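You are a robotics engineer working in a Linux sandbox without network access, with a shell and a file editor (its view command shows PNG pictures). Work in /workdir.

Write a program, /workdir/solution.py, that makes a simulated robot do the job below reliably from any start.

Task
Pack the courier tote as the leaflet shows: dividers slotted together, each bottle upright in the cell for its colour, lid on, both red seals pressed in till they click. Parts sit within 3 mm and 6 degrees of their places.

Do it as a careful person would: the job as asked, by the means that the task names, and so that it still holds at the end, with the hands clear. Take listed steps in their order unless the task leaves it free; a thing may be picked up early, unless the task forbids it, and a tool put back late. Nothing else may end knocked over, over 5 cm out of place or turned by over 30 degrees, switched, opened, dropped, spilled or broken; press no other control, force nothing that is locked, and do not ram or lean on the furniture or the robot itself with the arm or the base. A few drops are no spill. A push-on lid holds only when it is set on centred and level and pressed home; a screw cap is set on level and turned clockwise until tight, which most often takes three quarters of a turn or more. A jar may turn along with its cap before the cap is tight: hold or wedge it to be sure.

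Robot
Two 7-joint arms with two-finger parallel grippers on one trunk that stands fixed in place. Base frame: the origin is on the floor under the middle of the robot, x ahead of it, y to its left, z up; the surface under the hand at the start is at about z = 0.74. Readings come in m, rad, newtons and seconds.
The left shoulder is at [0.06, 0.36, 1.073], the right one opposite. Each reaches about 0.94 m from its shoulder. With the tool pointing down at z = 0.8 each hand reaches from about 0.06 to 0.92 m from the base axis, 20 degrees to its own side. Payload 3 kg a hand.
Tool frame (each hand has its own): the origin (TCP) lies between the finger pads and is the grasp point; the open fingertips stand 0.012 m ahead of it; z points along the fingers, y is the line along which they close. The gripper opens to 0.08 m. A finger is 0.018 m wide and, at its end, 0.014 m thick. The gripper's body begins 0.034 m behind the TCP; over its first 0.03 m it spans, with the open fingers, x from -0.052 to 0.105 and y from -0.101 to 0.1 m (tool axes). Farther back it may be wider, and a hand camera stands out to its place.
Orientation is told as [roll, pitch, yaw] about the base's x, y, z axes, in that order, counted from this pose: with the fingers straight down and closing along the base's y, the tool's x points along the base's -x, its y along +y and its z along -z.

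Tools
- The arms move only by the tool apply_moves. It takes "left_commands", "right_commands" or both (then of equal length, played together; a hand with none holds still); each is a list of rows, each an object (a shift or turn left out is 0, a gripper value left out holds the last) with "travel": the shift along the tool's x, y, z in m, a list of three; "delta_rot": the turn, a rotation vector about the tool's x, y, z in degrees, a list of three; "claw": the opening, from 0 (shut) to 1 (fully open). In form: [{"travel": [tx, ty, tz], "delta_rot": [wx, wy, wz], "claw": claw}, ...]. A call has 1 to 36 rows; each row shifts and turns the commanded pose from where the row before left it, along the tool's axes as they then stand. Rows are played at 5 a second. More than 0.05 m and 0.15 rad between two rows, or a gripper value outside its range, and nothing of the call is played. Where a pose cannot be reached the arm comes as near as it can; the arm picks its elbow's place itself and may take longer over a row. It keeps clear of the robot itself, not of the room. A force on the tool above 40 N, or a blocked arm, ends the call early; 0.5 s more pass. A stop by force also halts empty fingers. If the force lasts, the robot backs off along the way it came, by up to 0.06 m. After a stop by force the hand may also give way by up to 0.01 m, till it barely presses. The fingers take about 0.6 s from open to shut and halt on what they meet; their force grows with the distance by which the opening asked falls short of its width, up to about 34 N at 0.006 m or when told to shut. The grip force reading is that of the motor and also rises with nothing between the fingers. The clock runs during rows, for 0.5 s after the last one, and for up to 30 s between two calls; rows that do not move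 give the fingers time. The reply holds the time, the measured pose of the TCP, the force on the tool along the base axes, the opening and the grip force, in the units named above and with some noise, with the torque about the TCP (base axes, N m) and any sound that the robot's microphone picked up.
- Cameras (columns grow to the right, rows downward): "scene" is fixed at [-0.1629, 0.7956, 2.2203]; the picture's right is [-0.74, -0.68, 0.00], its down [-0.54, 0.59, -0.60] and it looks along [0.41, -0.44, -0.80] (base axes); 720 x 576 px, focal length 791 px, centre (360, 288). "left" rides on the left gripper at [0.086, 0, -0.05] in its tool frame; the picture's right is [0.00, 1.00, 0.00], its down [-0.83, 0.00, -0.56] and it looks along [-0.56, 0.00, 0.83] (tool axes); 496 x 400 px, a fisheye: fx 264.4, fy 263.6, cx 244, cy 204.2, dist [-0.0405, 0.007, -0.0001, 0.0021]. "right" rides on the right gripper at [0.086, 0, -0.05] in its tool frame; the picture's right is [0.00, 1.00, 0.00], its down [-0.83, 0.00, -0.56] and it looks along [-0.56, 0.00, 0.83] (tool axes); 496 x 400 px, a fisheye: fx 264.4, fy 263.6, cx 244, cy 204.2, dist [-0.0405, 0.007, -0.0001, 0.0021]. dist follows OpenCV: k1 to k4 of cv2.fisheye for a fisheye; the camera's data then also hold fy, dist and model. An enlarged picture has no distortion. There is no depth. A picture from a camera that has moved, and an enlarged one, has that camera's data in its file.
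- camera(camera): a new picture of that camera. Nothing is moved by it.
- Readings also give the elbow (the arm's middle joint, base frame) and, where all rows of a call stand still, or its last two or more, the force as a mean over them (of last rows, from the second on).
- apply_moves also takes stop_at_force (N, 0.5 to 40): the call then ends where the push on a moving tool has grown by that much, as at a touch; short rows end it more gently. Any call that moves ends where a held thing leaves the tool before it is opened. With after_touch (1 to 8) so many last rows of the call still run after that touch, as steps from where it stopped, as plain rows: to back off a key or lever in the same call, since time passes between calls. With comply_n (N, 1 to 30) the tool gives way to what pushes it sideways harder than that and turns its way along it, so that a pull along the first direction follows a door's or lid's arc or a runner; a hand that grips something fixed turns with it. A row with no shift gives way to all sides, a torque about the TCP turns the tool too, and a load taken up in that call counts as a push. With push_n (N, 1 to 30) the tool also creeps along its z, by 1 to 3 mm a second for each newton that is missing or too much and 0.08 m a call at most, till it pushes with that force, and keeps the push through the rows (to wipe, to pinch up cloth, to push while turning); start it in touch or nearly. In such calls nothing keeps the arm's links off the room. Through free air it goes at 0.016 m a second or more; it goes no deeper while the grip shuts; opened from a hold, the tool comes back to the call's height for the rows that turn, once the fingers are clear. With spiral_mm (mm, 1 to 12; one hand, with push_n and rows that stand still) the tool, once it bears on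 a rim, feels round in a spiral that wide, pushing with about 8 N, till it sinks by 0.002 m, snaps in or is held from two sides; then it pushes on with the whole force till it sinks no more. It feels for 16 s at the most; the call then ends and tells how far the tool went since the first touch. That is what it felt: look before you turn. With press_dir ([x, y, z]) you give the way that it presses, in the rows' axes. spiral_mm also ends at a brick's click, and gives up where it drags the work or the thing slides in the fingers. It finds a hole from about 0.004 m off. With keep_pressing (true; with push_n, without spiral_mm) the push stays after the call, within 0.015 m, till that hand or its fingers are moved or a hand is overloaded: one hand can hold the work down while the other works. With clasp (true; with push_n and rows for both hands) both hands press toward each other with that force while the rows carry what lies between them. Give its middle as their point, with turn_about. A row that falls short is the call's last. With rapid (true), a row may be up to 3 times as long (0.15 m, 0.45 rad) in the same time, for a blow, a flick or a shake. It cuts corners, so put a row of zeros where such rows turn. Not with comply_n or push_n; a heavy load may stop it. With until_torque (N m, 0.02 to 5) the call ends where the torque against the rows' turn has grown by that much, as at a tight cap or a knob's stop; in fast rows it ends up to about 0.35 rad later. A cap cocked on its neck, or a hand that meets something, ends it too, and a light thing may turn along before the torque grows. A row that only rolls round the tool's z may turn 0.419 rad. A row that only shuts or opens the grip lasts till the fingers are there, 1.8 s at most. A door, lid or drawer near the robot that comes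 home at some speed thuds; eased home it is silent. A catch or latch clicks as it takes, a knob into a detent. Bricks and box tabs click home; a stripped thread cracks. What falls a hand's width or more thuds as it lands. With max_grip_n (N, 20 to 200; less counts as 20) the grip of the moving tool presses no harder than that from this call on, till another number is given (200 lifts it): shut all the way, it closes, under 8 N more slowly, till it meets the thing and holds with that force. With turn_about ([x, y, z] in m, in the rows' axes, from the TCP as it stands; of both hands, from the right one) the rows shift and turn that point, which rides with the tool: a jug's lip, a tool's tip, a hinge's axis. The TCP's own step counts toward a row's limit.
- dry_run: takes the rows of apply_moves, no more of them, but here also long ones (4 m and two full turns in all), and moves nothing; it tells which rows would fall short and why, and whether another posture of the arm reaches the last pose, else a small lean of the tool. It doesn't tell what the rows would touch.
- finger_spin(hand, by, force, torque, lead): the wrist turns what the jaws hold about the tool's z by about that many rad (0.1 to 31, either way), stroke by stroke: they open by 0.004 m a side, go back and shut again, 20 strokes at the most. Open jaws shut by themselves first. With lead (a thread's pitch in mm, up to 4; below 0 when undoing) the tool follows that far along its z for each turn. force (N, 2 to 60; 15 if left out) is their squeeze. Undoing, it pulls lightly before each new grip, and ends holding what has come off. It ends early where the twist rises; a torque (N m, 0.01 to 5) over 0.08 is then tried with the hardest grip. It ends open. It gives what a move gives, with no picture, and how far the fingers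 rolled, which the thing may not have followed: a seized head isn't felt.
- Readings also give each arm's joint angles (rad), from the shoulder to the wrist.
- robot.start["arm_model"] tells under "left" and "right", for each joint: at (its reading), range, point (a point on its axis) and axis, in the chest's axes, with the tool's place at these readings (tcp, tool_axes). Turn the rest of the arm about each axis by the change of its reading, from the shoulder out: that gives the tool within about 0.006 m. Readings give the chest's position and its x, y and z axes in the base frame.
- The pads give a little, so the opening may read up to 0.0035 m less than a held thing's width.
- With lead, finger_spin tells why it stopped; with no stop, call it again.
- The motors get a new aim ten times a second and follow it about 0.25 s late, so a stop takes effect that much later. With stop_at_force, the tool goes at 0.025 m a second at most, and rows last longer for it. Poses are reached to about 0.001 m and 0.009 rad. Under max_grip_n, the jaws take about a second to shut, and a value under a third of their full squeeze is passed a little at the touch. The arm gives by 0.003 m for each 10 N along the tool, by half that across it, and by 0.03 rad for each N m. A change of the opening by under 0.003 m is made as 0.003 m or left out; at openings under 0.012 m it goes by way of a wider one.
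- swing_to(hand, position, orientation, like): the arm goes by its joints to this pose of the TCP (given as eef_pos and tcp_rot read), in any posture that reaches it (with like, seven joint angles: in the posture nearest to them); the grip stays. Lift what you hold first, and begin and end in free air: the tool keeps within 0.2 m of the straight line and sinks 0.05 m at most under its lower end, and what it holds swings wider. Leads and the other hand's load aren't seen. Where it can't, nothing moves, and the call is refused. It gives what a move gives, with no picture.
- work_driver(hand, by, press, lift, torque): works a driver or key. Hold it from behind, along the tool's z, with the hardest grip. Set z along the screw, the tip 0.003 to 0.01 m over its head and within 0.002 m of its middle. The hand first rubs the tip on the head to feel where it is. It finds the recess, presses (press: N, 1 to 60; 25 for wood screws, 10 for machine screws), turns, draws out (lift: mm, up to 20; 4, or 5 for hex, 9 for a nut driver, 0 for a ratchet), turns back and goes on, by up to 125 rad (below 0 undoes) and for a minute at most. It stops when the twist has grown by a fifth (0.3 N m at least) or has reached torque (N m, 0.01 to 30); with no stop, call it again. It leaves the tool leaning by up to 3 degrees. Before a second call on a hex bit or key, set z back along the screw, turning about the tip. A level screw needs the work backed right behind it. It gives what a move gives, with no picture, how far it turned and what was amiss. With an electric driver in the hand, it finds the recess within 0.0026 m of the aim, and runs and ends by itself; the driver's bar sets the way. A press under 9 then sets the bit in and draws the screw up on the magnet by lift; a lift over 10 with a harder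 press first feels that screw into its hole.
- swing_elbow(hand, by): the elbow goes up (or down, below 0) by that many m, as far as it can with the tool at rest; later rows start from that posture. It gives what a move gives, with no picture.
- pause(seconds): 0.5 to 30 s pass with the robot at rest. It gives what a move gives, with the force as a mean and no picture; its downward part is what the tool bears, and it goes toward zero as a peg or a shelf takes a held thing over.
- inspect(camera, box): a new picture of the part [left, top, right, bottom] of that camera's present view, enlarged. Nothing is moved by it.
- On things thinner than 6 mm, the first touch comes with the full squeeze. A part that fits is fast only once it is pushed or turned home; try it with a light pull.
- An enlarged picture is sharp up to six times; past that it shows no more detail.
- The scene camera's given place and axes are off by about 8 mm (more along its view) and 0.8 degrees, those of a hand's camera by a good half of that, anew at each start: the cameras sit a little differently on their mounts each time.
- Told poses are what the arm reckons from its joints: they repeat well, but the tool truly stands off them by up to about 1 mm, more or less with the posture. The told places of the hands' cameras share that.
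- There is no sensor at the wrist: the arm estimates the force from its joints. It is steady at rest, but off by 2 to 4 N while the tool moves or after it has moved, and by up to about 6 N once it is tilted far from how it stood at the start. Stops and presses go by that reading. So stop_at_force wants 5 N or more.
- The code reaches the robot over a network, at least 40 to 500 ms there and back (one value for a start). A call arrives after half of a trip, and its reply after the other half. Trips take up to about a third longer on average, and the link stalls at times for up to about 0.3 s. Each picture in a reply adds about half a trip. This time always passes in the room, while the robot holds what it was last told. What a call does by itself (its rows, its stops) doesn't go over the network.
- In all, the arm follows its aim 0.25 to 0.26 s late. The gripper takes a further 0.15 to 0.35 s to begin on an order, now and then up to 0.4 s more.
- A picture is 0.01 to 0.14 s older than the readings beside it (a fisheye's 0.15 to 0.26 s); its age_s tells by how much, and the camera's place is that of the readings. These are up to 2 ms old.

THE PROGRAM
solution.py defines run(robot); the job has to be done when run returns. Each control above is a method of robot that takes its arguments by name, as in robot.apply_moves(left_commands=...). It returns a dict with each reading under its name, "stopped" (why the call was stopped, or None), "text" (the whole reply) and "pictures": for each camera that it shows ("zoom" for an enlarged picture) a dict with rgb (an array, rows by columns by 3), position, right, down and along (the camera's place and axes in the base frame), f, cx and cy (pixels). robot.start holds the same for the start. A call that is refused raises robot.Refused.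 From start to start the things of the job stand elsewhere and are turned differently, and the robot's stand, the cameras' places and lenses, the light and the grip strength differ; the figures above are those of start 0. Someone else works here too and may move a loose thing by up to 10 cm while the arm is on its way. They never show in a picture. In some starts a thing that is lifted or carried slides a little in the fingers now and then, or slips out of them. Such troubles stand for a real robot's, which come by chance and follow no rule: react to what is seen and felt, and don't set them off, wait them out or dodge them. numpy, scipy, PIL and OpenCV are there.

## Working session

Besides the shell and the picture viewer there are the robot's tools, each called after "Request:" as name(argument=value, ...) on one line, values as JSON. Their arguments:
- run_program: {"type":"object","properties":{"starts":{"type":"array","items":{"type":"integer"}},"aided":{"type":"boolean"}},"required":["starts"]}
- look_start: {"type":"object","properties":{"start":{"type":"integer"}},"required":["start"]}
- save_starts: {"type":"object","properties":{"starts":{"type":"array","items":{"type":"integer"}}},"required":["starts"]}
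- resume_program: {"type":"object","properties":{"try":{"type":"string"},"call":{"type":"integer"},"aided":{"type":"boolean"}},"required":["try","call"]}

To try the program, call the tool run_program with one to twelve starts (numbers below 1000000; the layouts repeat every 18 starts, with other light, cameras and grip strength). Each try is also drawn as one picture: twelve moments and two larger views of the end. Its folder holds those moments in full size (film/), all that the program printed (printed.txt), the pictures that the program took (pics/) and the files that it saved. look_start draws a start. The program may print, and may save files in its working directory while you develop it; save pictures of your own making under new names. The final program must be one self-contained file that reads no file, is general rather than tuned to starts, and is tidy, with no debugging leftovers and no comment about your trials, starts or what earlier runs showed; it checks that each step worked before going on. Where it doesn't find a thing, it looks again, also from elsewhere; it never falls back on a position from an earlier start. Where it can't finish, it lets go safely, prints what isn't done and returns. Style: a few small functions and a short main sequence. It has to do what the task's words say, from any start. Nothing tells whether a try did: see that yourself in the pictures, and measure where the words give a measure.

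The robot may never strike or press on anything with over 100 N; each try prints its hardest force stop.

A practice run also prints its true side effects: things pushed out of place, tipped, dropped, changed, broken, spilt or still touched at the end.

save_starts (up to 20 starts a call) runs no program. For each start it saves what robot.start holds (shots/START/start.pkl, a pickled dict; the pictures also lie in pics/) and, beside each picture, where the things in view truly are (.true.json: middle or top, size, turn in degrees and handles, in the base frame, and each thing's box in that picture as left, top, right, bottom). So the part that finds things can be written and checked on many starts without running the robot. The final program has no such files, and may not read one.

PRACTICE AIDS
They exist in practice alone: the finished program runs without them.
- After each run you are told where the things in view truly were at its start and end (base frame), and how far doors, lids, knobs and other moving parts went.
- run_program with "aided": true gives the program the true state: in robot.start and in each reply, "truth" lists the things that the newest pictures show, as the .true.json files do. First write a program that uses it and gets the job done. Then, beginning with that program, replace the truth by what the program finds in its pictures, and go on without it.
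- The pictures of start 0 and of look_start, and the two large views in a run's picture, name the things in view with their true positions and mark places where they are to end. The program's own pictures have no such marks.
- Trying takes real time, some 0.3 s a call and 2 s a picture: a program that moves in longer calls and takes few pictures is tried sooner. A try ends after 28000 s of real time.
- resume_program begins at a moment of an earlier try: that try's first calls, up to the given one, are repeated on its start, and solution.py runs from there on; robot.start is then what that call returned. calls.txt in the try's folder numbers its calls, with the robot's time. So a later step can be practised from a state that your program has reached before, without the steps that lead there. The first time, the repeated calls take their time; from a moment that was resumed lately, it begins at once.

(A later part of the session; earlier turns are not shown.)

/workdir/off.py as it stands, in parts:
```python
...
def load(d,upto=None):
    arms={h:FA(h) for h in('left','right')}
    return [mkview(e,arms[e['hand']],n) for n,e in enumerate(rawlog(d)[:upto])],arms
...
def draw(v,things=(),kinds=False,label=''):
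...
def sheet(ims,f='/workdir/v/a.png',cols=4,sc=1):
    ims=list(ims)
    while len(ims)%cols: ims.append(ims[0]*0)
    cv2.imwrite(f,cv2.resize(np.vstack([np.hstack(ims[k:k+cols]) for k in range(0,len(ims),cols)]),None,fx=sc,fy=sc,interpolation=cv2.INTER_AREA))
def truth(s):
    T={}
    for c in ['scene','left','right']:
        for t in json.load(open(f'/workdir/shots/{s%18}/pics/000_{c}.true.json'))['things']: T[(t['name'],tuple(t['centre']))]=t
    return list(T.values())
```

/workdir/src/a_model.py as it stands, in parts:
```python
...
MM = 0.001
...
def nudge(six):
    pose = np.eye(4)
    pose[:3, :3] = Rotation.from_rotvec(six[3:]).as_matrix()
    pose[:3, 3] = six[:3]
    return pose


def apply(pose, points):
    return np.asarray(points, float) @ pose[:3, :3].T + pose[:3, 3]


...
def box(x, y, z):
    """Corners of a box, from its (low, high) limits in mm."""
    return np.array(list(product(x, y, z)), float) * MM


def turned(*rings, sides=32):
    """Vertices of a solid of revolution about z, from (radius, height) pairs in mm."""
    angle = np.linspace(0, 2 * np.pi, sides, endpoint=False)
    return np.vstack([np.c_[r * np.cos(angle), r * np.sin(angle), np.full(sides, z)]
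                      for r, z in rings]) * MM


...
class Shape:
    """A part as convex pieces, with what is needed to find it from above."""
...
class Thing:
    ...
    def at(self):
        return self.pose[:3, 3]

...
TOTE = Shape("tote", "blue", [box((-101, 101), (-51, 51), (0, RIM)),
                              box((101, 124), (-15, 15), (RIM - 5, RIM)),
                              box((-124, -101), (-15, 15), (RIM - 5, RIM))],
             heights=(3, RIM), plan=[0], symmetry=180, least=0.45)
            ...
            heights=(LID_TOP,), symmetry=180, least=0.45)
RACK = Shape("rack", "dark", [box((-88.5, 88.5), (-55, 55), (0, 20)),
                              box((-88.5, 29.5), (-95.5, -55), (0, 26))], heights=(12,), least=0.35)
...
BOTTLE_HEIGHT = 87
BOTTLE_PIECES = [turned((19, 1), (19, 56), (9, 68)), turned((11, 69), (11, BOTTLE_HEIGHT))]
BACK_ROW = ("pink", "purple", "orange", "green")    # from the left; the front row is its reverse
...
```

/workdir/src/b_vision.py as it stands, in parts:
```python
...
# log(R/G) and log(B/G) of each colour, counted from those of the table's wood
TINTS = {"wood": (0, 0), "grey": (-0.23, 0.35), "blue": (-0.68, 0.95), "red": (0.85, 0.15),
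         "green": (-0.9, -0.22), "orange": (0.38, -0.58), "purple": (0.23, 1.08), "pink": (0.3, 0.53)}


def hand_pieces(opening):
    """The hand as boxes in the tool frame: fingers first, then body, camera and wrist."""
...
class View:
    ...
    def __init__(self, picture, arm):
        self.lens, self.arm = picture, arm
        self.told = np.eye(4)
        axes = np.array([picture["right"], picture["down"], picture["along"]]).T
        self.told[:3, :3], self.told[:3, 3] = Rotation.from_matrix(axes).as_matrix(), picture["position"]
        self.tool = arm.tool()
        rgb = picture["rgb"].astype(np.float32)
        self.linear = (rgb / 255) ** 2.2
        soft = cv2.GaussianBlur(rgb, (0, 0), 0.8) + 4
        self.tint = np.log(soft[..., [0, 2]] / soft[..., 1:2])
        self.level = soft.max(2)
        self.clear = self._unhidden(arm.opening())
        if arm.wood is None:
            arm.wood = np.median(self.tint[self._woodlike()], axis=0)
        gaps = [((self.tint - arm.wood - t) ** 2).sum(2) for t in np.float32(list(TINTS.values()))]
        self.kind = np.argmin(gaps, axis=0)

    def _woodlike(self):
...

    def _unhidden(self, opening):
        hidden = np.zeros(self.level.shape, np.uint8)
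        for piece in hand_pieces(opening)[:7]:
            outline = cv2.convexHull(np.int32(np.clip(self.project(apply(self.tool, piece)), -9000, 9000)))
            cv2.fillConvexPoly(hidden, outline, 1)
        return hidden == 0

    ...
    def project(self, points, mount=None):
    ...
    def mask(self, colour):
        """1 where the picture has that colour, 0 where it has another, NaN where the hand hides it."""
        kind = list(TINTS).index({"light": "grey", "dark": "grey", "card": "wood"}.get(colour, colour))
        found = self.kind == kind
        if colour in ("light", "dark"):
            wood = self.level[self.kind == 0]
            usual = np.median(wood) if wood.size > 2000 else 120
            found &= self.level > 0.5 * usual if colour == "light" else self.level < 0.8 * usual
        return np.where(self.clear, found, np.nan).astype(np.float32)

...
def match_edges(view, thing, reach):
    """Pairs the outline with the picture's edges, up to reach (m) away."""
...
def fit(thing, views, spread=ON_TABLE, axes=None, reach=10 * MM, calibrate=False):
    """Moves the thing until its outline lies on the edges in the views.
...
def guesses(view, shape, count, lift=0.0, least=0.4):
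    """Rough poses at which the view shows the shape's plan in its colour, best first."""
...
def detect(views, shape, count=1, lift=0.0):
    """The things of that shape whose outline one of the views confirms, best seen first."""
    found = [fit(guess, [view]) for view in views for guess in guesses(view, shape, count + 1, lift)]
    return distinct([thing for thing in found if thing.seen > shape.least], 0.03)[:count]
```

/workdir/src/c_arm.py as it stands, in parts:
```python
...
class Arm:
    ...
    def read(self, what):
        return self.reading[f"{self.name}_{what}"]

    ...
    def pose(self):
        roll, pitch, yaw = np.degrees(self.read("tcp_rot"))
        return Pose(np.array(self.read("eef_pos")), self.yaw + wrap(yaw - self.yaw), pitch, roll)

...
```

```bash
cd /workdir; cat src/c_arm.py src/p_survey.py src/dev.py off.py t_detect.py sheet.py
```

```text
# ------------------------------------------------------------------ the arms

class Trouble(Exception):
    """A step did not go as planned."""


@dataclass
class Pose:
    """Where a TCP is. At yaw 0 the camera is on the robot's side; a positive pitch raises it."""
    at: np.ndarray
    yaw: float = 0.0
    pitch: float = 0.0
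    roll: float = 0.0

    def tool(self):
        return frame(self.at, self.yaw, self.pitch, self.roll) @ DOWN

    def up(self, by):
        return Pose(self.at + np.array([0, 0, by]), self.yaw, self.pitch, self.roll)

    def at_least(self, height):
        return self.up(max(0.0, height - self.at[2]))

    def numbers(self):
        return np.r_[self.at, self.yaw, self.pitch, self.roll]


def rows_through(poses, step, turn=8.0):
    """Rows that lead along straight lines from the first pose through the others."""
    rows, last = [], poses[0].tool()
    for a, b in zip(poses, poses[1:]):
        change = b.numbers() - a.numbers()
        count = np.ceil(max(np.linalg.norm(change[:3]) / step, np.linalg.norm(change[3:]) / turn))
        for share in np.arange(1, count + 1) / max(count, 1):
            numbers = a.numbers() + share * change
            tool = Pose(numbers[:3], *numbers[3:]).tool()
            delta, last = np.linalg.inv(last) @ tool, tool
            rows.append({"travel": delta[:3, 3].tolist(),
                         "delta_rot": Rotation.from_matrix(delta[:3, :3]).as_rotvec(degrees=True).tolist()})
    return rows


def via_cruise(start, goal):
    return [start.at_least(CRUISE), goal.at_least(CRUISE), goal]


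class Arm:
    CAMERA = mm(86, 0, -50)
    FULL_STRETCH, YAW_RANGE = 0.708, 148

    def __init__(self, robot, name):
        self.robot, self.name, self.reading = robot, name, robot.start
        self.side = 1 if name == "left" else -1
        self.shoulder = np.add(robot.start["arm_model"][name]["point"][0], robot.start["chest position"])
        self.mount, self.wood = np.zeros(6), None
        self.yaw, self.other, self.parked = 0.0, None, False

    def read(self, what):
        return self.reading[f"{self.name}_{what}"]

    def opening(self):
        return self.read("gripper_width")

    def pose(self):
        roll, pitch, yaw = np.degrees(self.read("tcp_rot"))
        return Pose(np.array(self.read("eef_pos")), self.yaw + wrap(yaw - self.yaw), pitch, roll)

    def tool(self):
        return self.pose().tool()

    def stretch(self, pose):
        """Distance from the shoulder to the wrist's centre at that pose."""
        along = pose.tool()[:3, 2]
        reach = pose.at - 0.207 * along - self.shoulder
        return np.hypot(np.linalg.norm(np.cross(reach, along)) - 0.088, reach @ along)

    def middle_yaw(self, at):
        """The yaw at which the last joint is half way between its stops."""
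        return heading(at - self.shoulder) - 45 * self.side

    def unwound(self, pose):
        middle = self.middle_yaw(pose.at)
        return Pose(pose.at, middle + wrap(pose.yaw - middle), pose.pitch)

    def reaches(self, pose):
        return (self.stretch(pose) < self.FULL_STRETCH
                and abs(pose.yaw - self.middle_yaw(pose.at)) < self.YAW_RANGE)

    def can_follow(self, poses):
        rows = rows_through([self.pose()] + poses, 0.4, 40)
        try:
            text = self.robot.dry_run(**{f"{self.name}_commands": rows or [{}]})["text"]
        except self.robot.Refused:
            return False
        return "would fall short" not in text

    def play(self, rows, **options):
        """Plays the rows; tells whether something stopped them."""
        self.parked = False
        for first in range(0, len(rows), 36):
            self.reading = self.robot.apply_moves(**{f"{self.name}_commands": rows[first:first + 36]},
                                                  **options)
            if self.reading["stopped"]:
                return True
        return False

    def move(self, *poses, step=45 * MM, opening=None, **options):
        """Moves through the poses; tells whether something stopped it."""
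        rows = rows_through([self.pose(), *poses], step) + [{}, {}]
        if opening is not None:
            rows[0] = dict(rows[0], claw=min(1.0, opening / 0.08))
        stopped = self.play(rows, **options)
        turns = [self.yaw] + [pose.yaw for pose in poses]
        self.yaw = (min(turns) + max(turns)) / 2 if stopped else turns[-1]
        if not stopped and np.linalg.norm(self.pose().at - poses[-1].at) > 12 * MM:
            raise Trouble(f"the {self.name} arm fell short")
        return stopped

    def travel(self, goal, **options):
        """Goes to the goal over everything that stands on the table."""
        if not self.other.parked and np.linalg.norm(self.other.pose().at - goal.at) < 0.75:
            self.other.park()
        if self.move(*via_cruise(self.pose(), goal), **options):
            raise Trouble(f"the {self.name} arm was stopped on its way: {self.reading['stopped']}")

    def park(self):
        self.move(*via_cruise(self.pose(), Pose(np.array([0.40, 0.62 * self.side, TABLE + 0.3]))))
        self.parked = True

    def grip(self, opening, **options):
        self.play([{"claw": min(1.0, opening / 0.08)}], **options)

    def look(self, points=None, margin=15 * MM):
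        """A picture of everything, or an enlarged one of those points."""
        if points is None:
            return View(self.robot.camera(camera=self.name)["pictures"][self.name], self)
        local = apply(np.linalg.inv(self.tool() @ frame(self.CAMERA, 90) @ frame(roll=-34.2)), points)
        radius = np.hypot(local[:, 0], local[:, 1]) + 1e-9
        lens = self.robot.start["pictures"][self.name]
        pixels = local[:, :2] * (0.98 * lens["f"] * np.arctan2(radius, local[:, 2]) / radius)[:, None]
        pad = lens["f"] * margin / np.linalg.norm(local, axis=1).min()
        size = np.array(lens["rgb"].shape[1::-1])
        low = np.clip(pixels.min(0) + [lens["cx"], lens["cy"]] - pad, 0, size - 40)
        high = np.clip(pixels.max(0) + [lens["cx"], lens["cy"]] + pad, low + 40, size)
        reply = self.robot.inspect(camera=self.name, box=[*map(float, low), *map(float, high)])
        return View(reply["pictures"]["zoom"], self)

    def viewpoint(self, target, yaw, height, pitch=0.0):
        """A pose from which the camera, that high over the target, has it well in view."""
        for lean in (pitch, pitch - 10, pitch - 20, pitch - 30):
            ahead = height * np.tan(np.radians(24 - lean))
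            camera = apply(frame(target, yaw), [-ahead, 0, height])
            pose = self.unwound(Pose(camera - Pose(np.zeros(3), yaw, lean).tool()[:3, :3] @ self.CAMERA, yaw, lean))
            if self.reaches(pose) and self.stretch(pose) < 0.69:
                return pose
        return None

def run(robot):
    global _TAG
    L,R=Arm(robot,'left'),Arm(robot,'right'); L.other,R.other=R,L
    views=[]
    for arm,spots in((R,[(0.52,-0.3),(0.78,-0.3),(0.52,-0.02)]),(L,[(0.52,0.3),(0.78,0.34),(0.76,0.06)])):
        _TAG='survey'
        for x,y in spots:
            p=arm.viewpoint(np.array([x,y,TABLE]),0,0.4,10); arm.travel(p); views.append(arm.look())
    tote=detect(views,TOTE)[0]
    for arm in(L,R):
        _TAG='cal'; vs=[]
        top=tote.at+mm(0,0,RIM)
        for turn,h,pitch in((100,.23,0),(35,.3,12),(-35,.2,0),(-100,.25,0),(0,.22,-20)):
            p=arm.viewpoint(top,arm.middle_yaw(top)+turn*arm.side,h,pitch)
            if p is None: print('no view',turn); continue
            arm.travel(p); vs.append(arm.look(tote.corners()))
        fit(tote,vs,calibrate=True); print(arm.name,np.round(arm.mount*1000,1),np.round(tote.at*1000,1),round(tote.yaw,2),round(tote.seen,2))

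# ---- development only
import pickle as _pk, time as _tm
_LOG = []
_vinit = View.__init__
def _vlog(self, picture, arm):
    _vinit(self, picture, arm)
    self.n = len(_LOG)
    _LOG.append(dict(pic=dict(picture, rgb=cv2.imencode('.png', picture['rgb'])[1]), hand=arm.name, tool=arm.tool(), opening=arm.opening(), mount=arm.mount.copy(), wood=arm.wood, t=arm.reading['time_s'], tag=globals().get('_TAG')))
View.__init__ = _vlog
_run = run
def run(robot):
    try:
        _run(robot)
    finally:
        _pk.dump(_LOG, open('log.pkl', 'wb'))
import pickle,glob,json,time,sys,os
exec(''.join(open('/workdir/src/'+f).read() for f in ('a_model.py','b_vision.py')))
class FA:
    def __init__(s,n): s.name=n; s.wood=None; s.mount=np.zeros(6)
    def tool(s): return s.t
    def opening(s): return s.o
def rawlog(d): return pickle.load(open(glob.glob('/workdir/runs/'+d+'/log.pkl')[0],'rb'))
def mkview(e,a=None,n=0):
    if a is None: a=FA(e['hand']); a.mount=e['mount']; a.wood=e['wood']
    a.t,a.o=e['tool'],e['opening']
    v=View(dict(e['pic'],rgb=cv2.imdecode(e['pic']['rgb'],1)),a); v.tag=e['tag']; v.n=n; return v
def load(d,upto=None):
    arms={h:FA(h) for h in('left','right')}
    return [mkview(e,arms[e['hand']],n) for n,e in enumerate(rawlog(d)[:upto])],arms
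PAL=np.uint8([[120,90,50],[200,200,200],[0,0,255],[255,0,0],[0,255,0],[255,160,0],[140,0,200],[255,140,200]])
def draw(v,things=(),kinds=False,label=''):
    im=(PAL[v.kind] if kinds else np.uint8(255*(v.lens['rgb']/255)**0.8))[...,::-1].copy(); im[~v.clear]//=2
    for t in things:
        pts,px,n=outline(v,t); sh,f=find_edges(v,v.mask(t.shape.colour),px,n,4)
        for p,nn,s,ff in zip(px,n,sh,f):
            if np.abs(p).max()>2000: continue
            cv2.circle(im,tuple(np.int32(p*16)),12,(0,255,255) if ff else (0,0,255),-1,cv2.LINE_AA,4)
            if ff: cv2.line(im,tuple(np.int32(p*16)),tuple(np.int32((p+nn*s*10)*16)),(0,255,0),1,cv2.LINE_AA,4)
    cv2.putText(im,'%s %s %s'%(v.n,v.arm.name[0],label),(3,14),0,0.5,(255,255,255))
    return cv2.copyMakeBorder(im,0,496-im.shape[0],0,0,0)
def sheet(ims,f='/workdir/v/a.png',cols=4,sc=1):
    ims=list(ims)
    while len(ims)%cols: ims.append(ims[0]*0)
    cv2.imwrite(f,cv2.resize(np.vstack([np.hstack(ims[k:k+cols]) for k in range(0,len(ims),cols)]),None,fx=sc,fy=sc,interpolation=cv2.INTER_AREA))
def truth(s):
    T={}
    for c in ['scene','left','right']:
        for t in json.load(open(f'/workdir/shots/{s%18}/pics/000_{c}.true.json'))['things']: T[(t['name'],tuple(t['centre']))]=t
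    return list(T.values())
import pickle,json,time,sys
exec(open('src/a_model.py').read()+open('src/b_vision.py').read())
class A:
    def __init__(s,r,h): s.r,s.h=r,h; s.wood=None; s.mount=np.zeros(6)
    def tool(s): r,p,y=np.degrees(s.r[s.h+'_tcp_rot']); return frame(s.r[s.h+'_eef_pos'],y,p,r)@DOWN
    def opening(s): return s.r[s.h+'_gripper_width']
if __name__=='__main__':
  for s in map(int,sys.argv[1:]):
    d=pickle.load(open(f'shots/{s}/start.pkl','rb')); T={}
    for c in ['scene','left','right']:
        for t in json.load(open(f'/workdir/shots/{s}/pics/000_{c}.true.json'))['things']: T[(t['name'],tuple(t['centre']))]=t
    vs=[View(d['pictures'][h],A(d,h)) for h in('left','right')]
    t0=time.time(); out=[]
    for sh,n,name in [(TOTE,1,'courier tote'),(LID,1,'tote lid'),(RACK,1,'long divider'),(SEAL,3,'red seal')]+[(b,3,b.name) for b in BOTTLES.values()]:
        o=sh.name[:4]+':'
        for t in detect(vs,sh,n):
            at=apply(t.pose,mm(66,0,0)) if sh is RACK else apply(t.pose,mm(0,0,-10)) if sh is SEAL else t.at
            e=min(np.linalg.norm(at[:2]-k[1][:2]) for k in T if k[0]==name)
            o+=' %d/%.2f'%(e*1000,t.seen)
        out.append(o)
    print(s,' | '.join(out),[(np.round(g.at[:2],2).tolist(),int(g.yaw),round(float(g.seen),2)) for g in distinct([g for v in vs for g in guesses(v,LEAFLET_EDGE,2)],0.2)],'%.1fs'%(time.time()-t0))
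import sys
from PIL import Image, ImageDraw
out,cols,sz=sys.argv[1],int(sys.argv[2]),float(sys.argv[3]); fs=sys.argv[4:]
ims=[Image.open(f).convert('RGB') for f in fs]
if sz>10: ims=[i.resize((int(sz),int(i.height*sz/i.width)),Image.LANCZOS) for i in ims]
else: ims=[i.resize((int(i.width*sz),int(i.height*sz)),Image.LANCZOS) for i in ims]
w=max(i.width for i in ims);h=max(i.height for i in ims)
S=Image.new('RGB',(w*cols,h*((len(ims)+cols-1)//cols)))
for k,i in enumerate(ims):
    ImageDraw.Draw(i).text((3,3),fs[k].split('/')[-1],fill=(255,255,0)); S.paste(i,(k%cols*w,k//cols*h))
S.save(out)
```

View /workdir/start0/pics/000_scene.png

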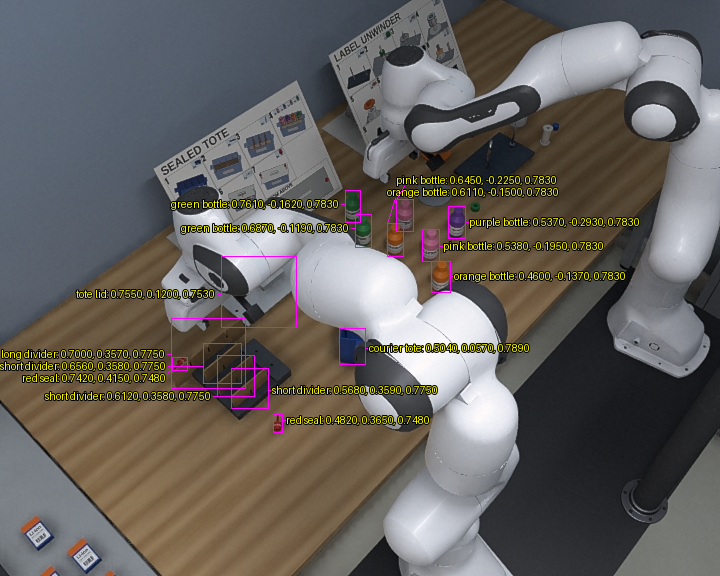

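```bash
cd /workdir; cat > t2.py <<'E'
from off import *
ims=[]
for s in (2,5,13,16):
    vs,arms=load('006_start%d'%s)
    print(s,len(vs),[v.tag for v in vs])
    pick=[vs[2],vs[4]]+([vs[6],vs[-1]] if len(vs)>6 else [vs[3],vs[5]])
    ims+=[draw(v) for v in pick]
sheet(ims,cols=4,sc=0.9)
E
python3 t2.py
```

```text
2 15 ['survey', 'survey', 'survey', 'survey', 'survey', 'survey', 'cal', 'cal', 'cal', 'cal', 'cal', 'cal', 'cal', 'cal', 'cal']
5 6 ['survey', 'survey', 'survey', 'survey', 'survey', 'survey']
13 15 ['survey', 'survey', 'survey', 'survey', 'survey', 'survey', 'cal', 'cal', 'cal', 'cal', 'cal', 'cal', 'cal', 'cal', 'cal']
16 15 ['survey', 'survey', 'survey', 'survey', 'survey', 'survey', 'cal', 'cal', 'cal', 'cal', 'cal', 'cal', 'cal', 'cal', 'cal']
```

View /workdir/v/a.png

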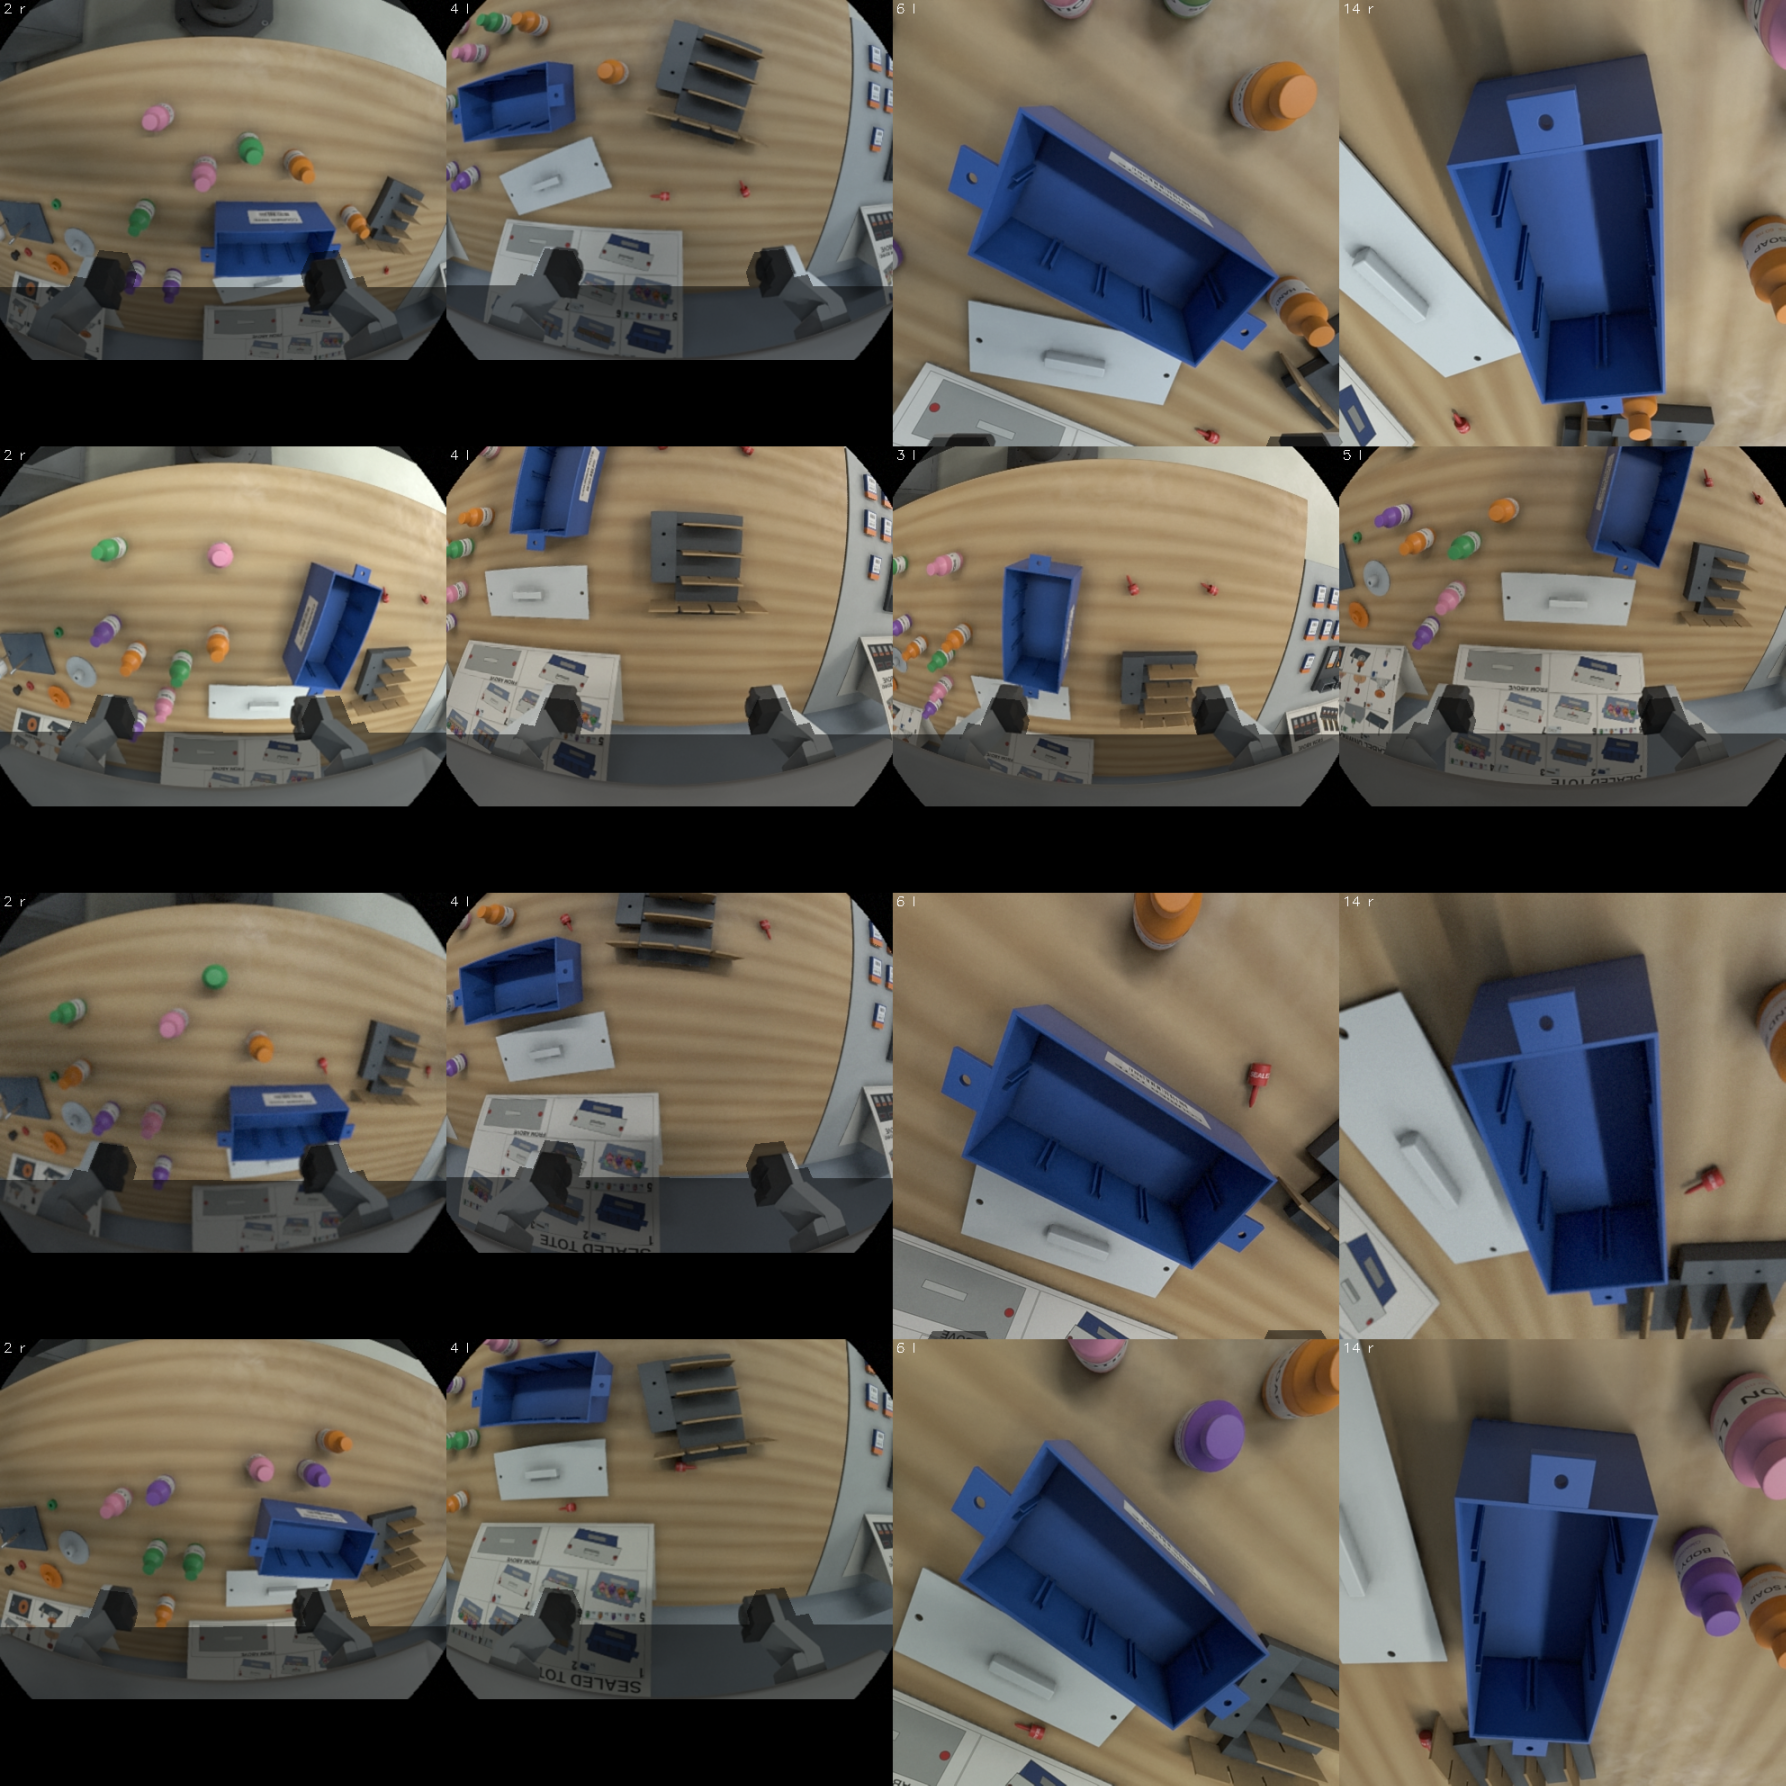

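```bash
cd /workdir; cat > t3.py <<'E'
from off import *
import matplotlib
E
python3 -c "import matplotlib" ; cat > t3.py <<'E'
from off import *
# 2D histograms of tint for each camera
ims=[]
for s in (2,5,13,16):
    vs,arms=load('006_start%d'%s)
    for h in ('left','right'):
        H=np.zeros((300,300,3)); N=np.zeros((300,300))
        for v in vs:
            if v.arm.name!=h: continue
            m=(v.level>25)
            t=(v.tint-v.arm.wood)[m]; c=v.lens['rgb'][m]
            i=np.clip(((t[:,0]+1.8)*90).astype(int),0,299); j=np.clip(((1.9-t[:,1])*90).astype(int),0,299)
            np.add.at(N,(j,i),1); np.add.at(H,(j,i),c)
        im=H/np.maximum(N,1)[...,None]; im=im/np.maximum(im.max(2,keepdims=True),1)*np.clip(np.log1p(N)/5,0,1)[...,None]*255
        im=cv2.resize(np.uint8(im[...,::-1]),None,fx=1.5,fy=1.5,interpolation=0)
        for k,t in TINTS.items(): cv2.drawMarker(im,(int((t[0]+1.8)*135),int((1.9-t[1])*135)),(255,255,255),0,8)
        cv2.putText(im,'%d %s %s'%(s,h,np.round(arms[h].wood,2)),(3,14),0,0.5,(255,255,255))
        ims.append(im)
sheet(ims,cols=4)
E
python3 t3.py
```

```text
Traceback (most recent call last):
  File "<string>", line 1, in <module>
    import matplotlib
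ModuleNotFoundError: No module named 'matplotlib'
```

View /workdir/v/a.png

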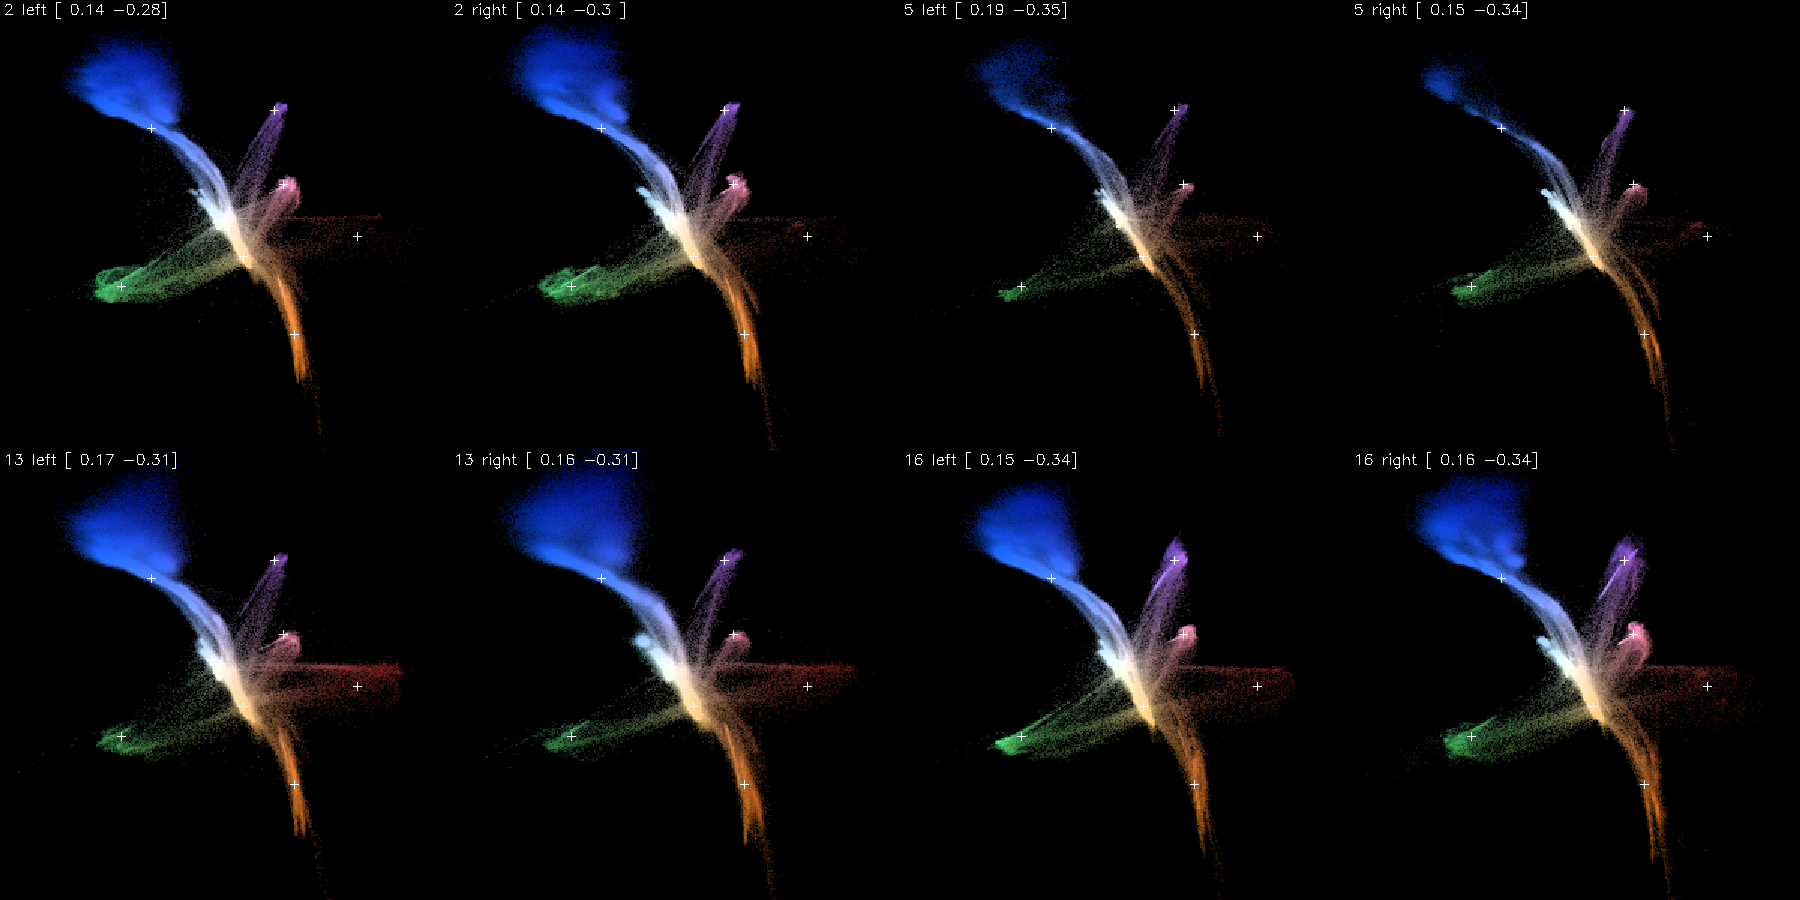

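```bash
cd /workdir; python3 - <<'E'
import re
s=open('src/b_vision.py').read()
s=s.replace('''TINTS = {"wood": (0, 0), "grey": (-0.23, 0.35), "blue": (-0.68, 0.95), "red": (0.85, 0.15),
         "green": (-0.9, -0.22), "orange": (0.38, -0.58), "purple": (0.23, 1.08), "pink": (0.3, 0.53)}
''','''TINTS = [("wood", 0, 0), ("grey", -0.17, 0.3), ("grey", -0.33, 0.45), ("blue", -0.7, 1.0), ("blue", -0.22, 0.64),
         ("red", 0.85, 0.15), ("green", -0.9, -0.22), ("orange", 0.38, -0.58), ("purple", 0.23, 1.08),
         ("pink", 0.3, 0.53)]
''')
s=s.replace('''        gaps = [((self.tint - arm.wood - t) ** 2).sum(2) for t in np.float32(list(TINTS.values()))]
        self.kind = np.argmin(gaps, axis=0)
''','''        self.kind = np.argmin([((self.tint - arm.wood - np.float32(t[1:])) ** 2).sum(2) for t in TINTS], axis=0)
''')
s=s.replace("hand_pieces(opening)[:7]","hand_pieces(opening)[:6]")
a=s.index('        kind = list(TINTS)'); b=s.index('        return np.where(self.clear')
s=s[:a]+'''        found = self._tinted(colour)
        if colour in ("light", "blue"):
            wood = self.level[self._tinted("wood")]
            dark = self.level < 0.6 * (np.median(wood) if wood.size > 2000 else 120)
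            found |= self._tinted("grey") & (dark if colour == "blue" else ~dark)
'''+s[b:]
s=s.replace('''    def _unhidden(self''','''    def _tinted(self, colour):
        return np.array([tint[0] == colour for tint in TINTS])[self.kind]

    def _unhidden(self''')
open('src/b_vision.py','w').write(s)
s=open('src/a_model.py').read()
s=s.replace('RACK = Shape("rack", "dark"','RACK = Shape("rack", "grey"')
s=s.replace("turned((19, 1), (19, 56), (9, 68))","turned((19, 41), (19, 56), (9, 68))")
open('src/a_model.py','w').write(s)
s=open('off.py').read()
s=s.replace("[[120,90,50],[200,200,200],[0,0,255],","[[120,90,50],[200,200,200],[170,170,170],[0,0,255],[60,60,255],")
open('off.py','w').write(s)
E
cat > t2.py <<'E'
from off import *
ims=[]
for s in (2,5,13,16):
    vs,arms=load('006_start%d'%s)
    sv=[v for v in vs if v.tag=='survey']
    tote=detect(sv,TOTE)[0]; print(s,tote.seen,[ (t['centre'],t.get('turn_deg')) for t in truth(s) if t['name']=='courier tote'])
    for h in ('left','right'):
        cv=[v for v in vs if v.tag=='cal' and v.arm.name==h]
        if not cv: continue
        fit(tote,cv,calibrate=True); fit(tote,cv,calibrate=True,reach=4*MM)
        print(' ',h,np.round(arms[h].mount*1000,1),np.round(tote.at*1000,2),round(tote.yaw,2),round(tote.seen,2))
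        for v in cv:
            t=fit(Thing(TOTE,tote.pose.copy()),[v],reach=3*MM); print('     ',np.round((t.at-tote.at)[:2]*1000,2),round(t.yaw-tote.yaw,2),round(t.seen,2))
        if s==16: ims+=[draw(v,[tote]) for v in cv[:4]]
sheet(ims,cols=4,sc=0.9)
E
python3 t2.py
```

```text
2 0.9733333333333334 [([0.686, 0.077, 0.789], None)]
  left [-0.5  3.7  2.7  0.1 -9.8  9.8] [686.08  78.09 740.  ] 88.69 0.96
      [-0.1  -0.22] 0.02 0.96
      [0.09 0.07] 0.01 0.99
      [ 0.07 -0.08] 0.03 0.96
      [-0.08  0.27] 0.01 0.99
      [-0.1   0.07] -0.08 0.91
  right [0.9 0.4 7.3 1.7 5.8 0.9] [685.61  76.72 740.  ] 88.68 0.94
      [0.01 0.09] 0.04 0.99
      [ 0.16 -0.17] -0.01 0.87
      [0.05 0.11] -0.01 0.99
      [-0.25 -0.15] 0.09 0.89
5 0.5445544554455446 [([0.575, 0.178, 0.789], None)]
13 0.9636363636363636 [([0.67, 0.102, 0.789], None)]
  left [ 0.9 -1.6  9.1 -3.7  7.1 -6.6] [669.76 102.28 740.  ] 91.04 0.93
      [-0.02 -0.  ] -0.09 1.0
      [ 0.15 -0.08] 0.01 0.97
      [ 0.05 -0.05] 0.05 1.0
      [-0.09  0.01] 0.02 0.93
      [-0.3   0.32] -0.08 0.9
  right [ 4.3  2.1  1.2 -2.2 -9.2 10.8] [669.28 102.15 740.  ] 90.17 0.81
      [-0.04  0.02] -0.05 1.0
      [0.16 0.06] 0.03 0.79
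      [0.02 0.05] 0.0 0.83
      [-0.32 -0.97] 0.22 0.84
16 0.9651162790697675 [([0.611, 0.152, 0.789], None)]
  left [ 4.7 -2.1 -2.1 -5.1  0.8 -0.2] [611.25 152.09 740.  ] 82.8 0.95
      [ 0.2  -0.05] -0.01 0.85
      [-0.08  0.05] -0.0 0.95
      [ 0.05 -0.02] 0.03 0.99
      [-0.22 -0.14] 0.01 0.94
      [-0.09  0.29] -0.09 0.99
  right [  3.8   1.8 -10.5   9.8  -9.   -4. ] [610.25 151.61 740.  ] 83.04 0.84
      [-0.05 -0.02] -0.0 0.97
      [0.12 0.28] 0.0 0.74
      [0.03 0.03] -0.08 0.85
      [-0.07 -0.3 ] 0.09 0.82
```

View /workdir/v/a.png

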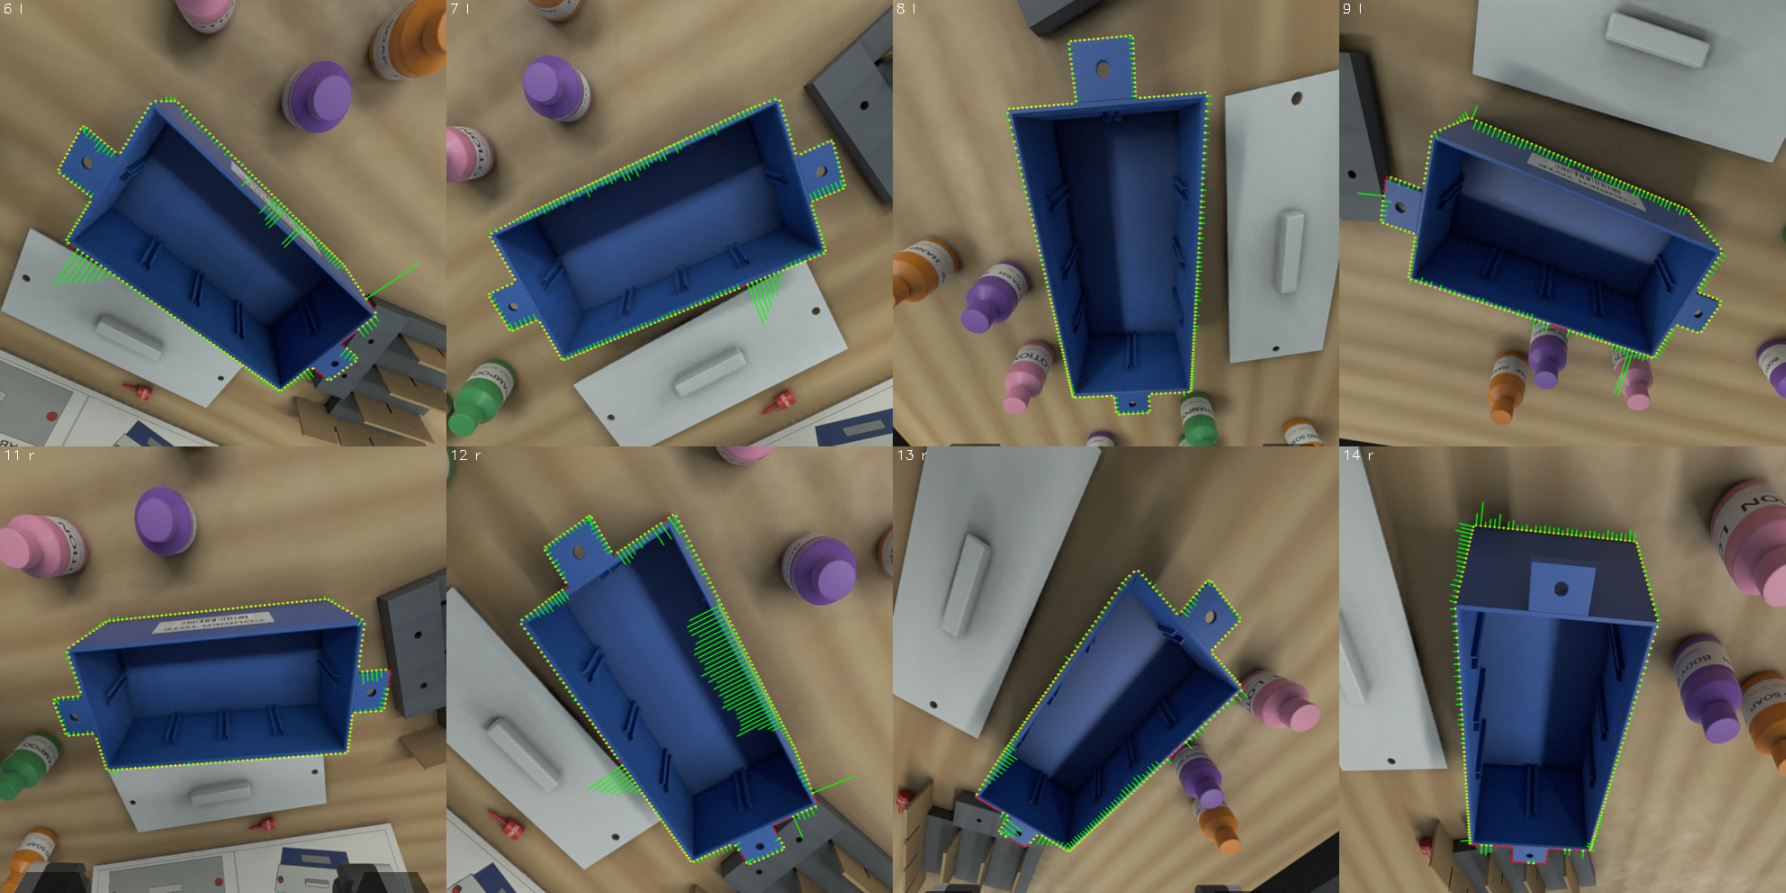

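```bash
cd /workdir; cat > t4.py <<'E'
from off import *
def mk(d): 
    a,b,h,tw,tl,tt,z0=d
    return [box((-a,a),(-b,b),(z0,h)),box((a,tl),(-tw,tw),(h-tt,h)),box((-tl,-a),(-tw,tw),(h-tt,h))]
sets=[]
for s in (2,13,16):
    vs,arms=load('006_start%d'%s)
    tote=detect([v for v in vs if v.tag=='survey'],TOTE)[0]
    for h in ('left','right'):
        cv=[v for v in vs if v.tag=='cal' and v.arm.name==h]
        t=Thing(TOTE,tote.pose.copy()); fit(t,cv,calibrate=True); fit(t,cv,calibrate=True,reach=4*MM); sets.append((t,cv))
d0=np.array([101,51,98,15,124,5,0.])
# linear model: each outline point moves with dims according to which face it lies on
rows=[];rhs=[]
for k,(t,cv) in enumerate(sets):
    for v in cv:
        (_,P,T,N),_=match_edges(v,t,1.5*MM)
        f=lambda P,pose=t.pose,m=None:((v.project(apply(pose,P),m)-T)*N).sum(1)
        r=f(P); J=np.zeros((len(P),7+9*len(sets))); Q=P/MM; tab=np.abs(Q[:,0])>101.01
        on=lambda a,b:np.abs(np.abs(a)-b)<1e-3
        for j,(m,ax,sg) in enumerate([(on(Q[:,0],101),0,np.sign(Q[:,0])),(on(Q[:,1],51),1,np.sign(Q[:,1])),(on(Q[:,2],98)|on(Q[:,2],93)&tab,2,1),(on(Q[:,1],15)&tab,1,np.sign(Q[:,1])),(on(Q[:,0],124),0,np.sign(Q[:,0])),(on(Q[:,2],93)&tab,2,-1),(on(Q[:,2],0),2,1)]):
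            D=P.copy(); D[:,ax]+=m*sg*1e-4; J[:,j]=(f(D)-r)*10
        for j in range(3):
            e=np.zeros(6); e[[0,1,5][j]]=1e-4; J[:,7+9*k+j]=(f(P,t.pose@nudge(e))-r)*10
        for j in range(6):
            e=v.arm.mount.copy(); e[j]+=1e-4; J[:,7+9*k+3+j]=(f(P,t.pose,e)-r)*10
        rows.append(J);rhs.append(r)
J=np.vstack(rows);r=np.concatenate(rhs);w=np.ones(len(r))
for fix0 in (0,1):
  for i in range(8):
    A=J*w[:,None]; R=np.eye(J.shape[1])*0.01; R[6,6]=1e6*fix0+0.01
    x=np.linalg.solve(A.T@J+R,-A.T@r); w=1/(1+((r+J@x)/0.4)**2)
  print(np.round(d0+x[:7],2),np.median(np.abs(r)),np.median(np.abs(r+J@x)))
vs,arms=load('006_start5')
ims=[]
for v in vs[2:6]:
    g=[fit(g,[v]) for g in guesses(v,TOTE,1)]; print([(np.round(t.at,3),t.yaw,t.seen) for t in g])
    ims+=[draw(v,g),draw(v,g,True)]
sheet(ims,sc=0.9)
E
python3 t4.py
```

```text
[101.04  50.98  96.84  14.81 123.86   4.86  -0.26] 0.2542185187329536 0.19508577084029316
[101.02  50.96  96.84  14.8  123.83   4.89  -0.  ] 0.2542185187329536 0.19724748088526617
[(array([0.578, 0.172, 0.74 ]), np.float64(168.9164299316507), np.float64(0.45977011494252873))]
[(array([0.57 , 0.179, 0.74 ]), np.float64(168.08782112301643), np.float64(0.5116279069767442))]
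[(array([0.691, 0.157, 0.74 ]), np.float64(168.24293113520346), np.float64(0.1134020618556701))]
[(array([0.57 , 0.173, 0.74 ]), np.float64(168.72568660611557), np.float64(0.5445544554455446))]
```

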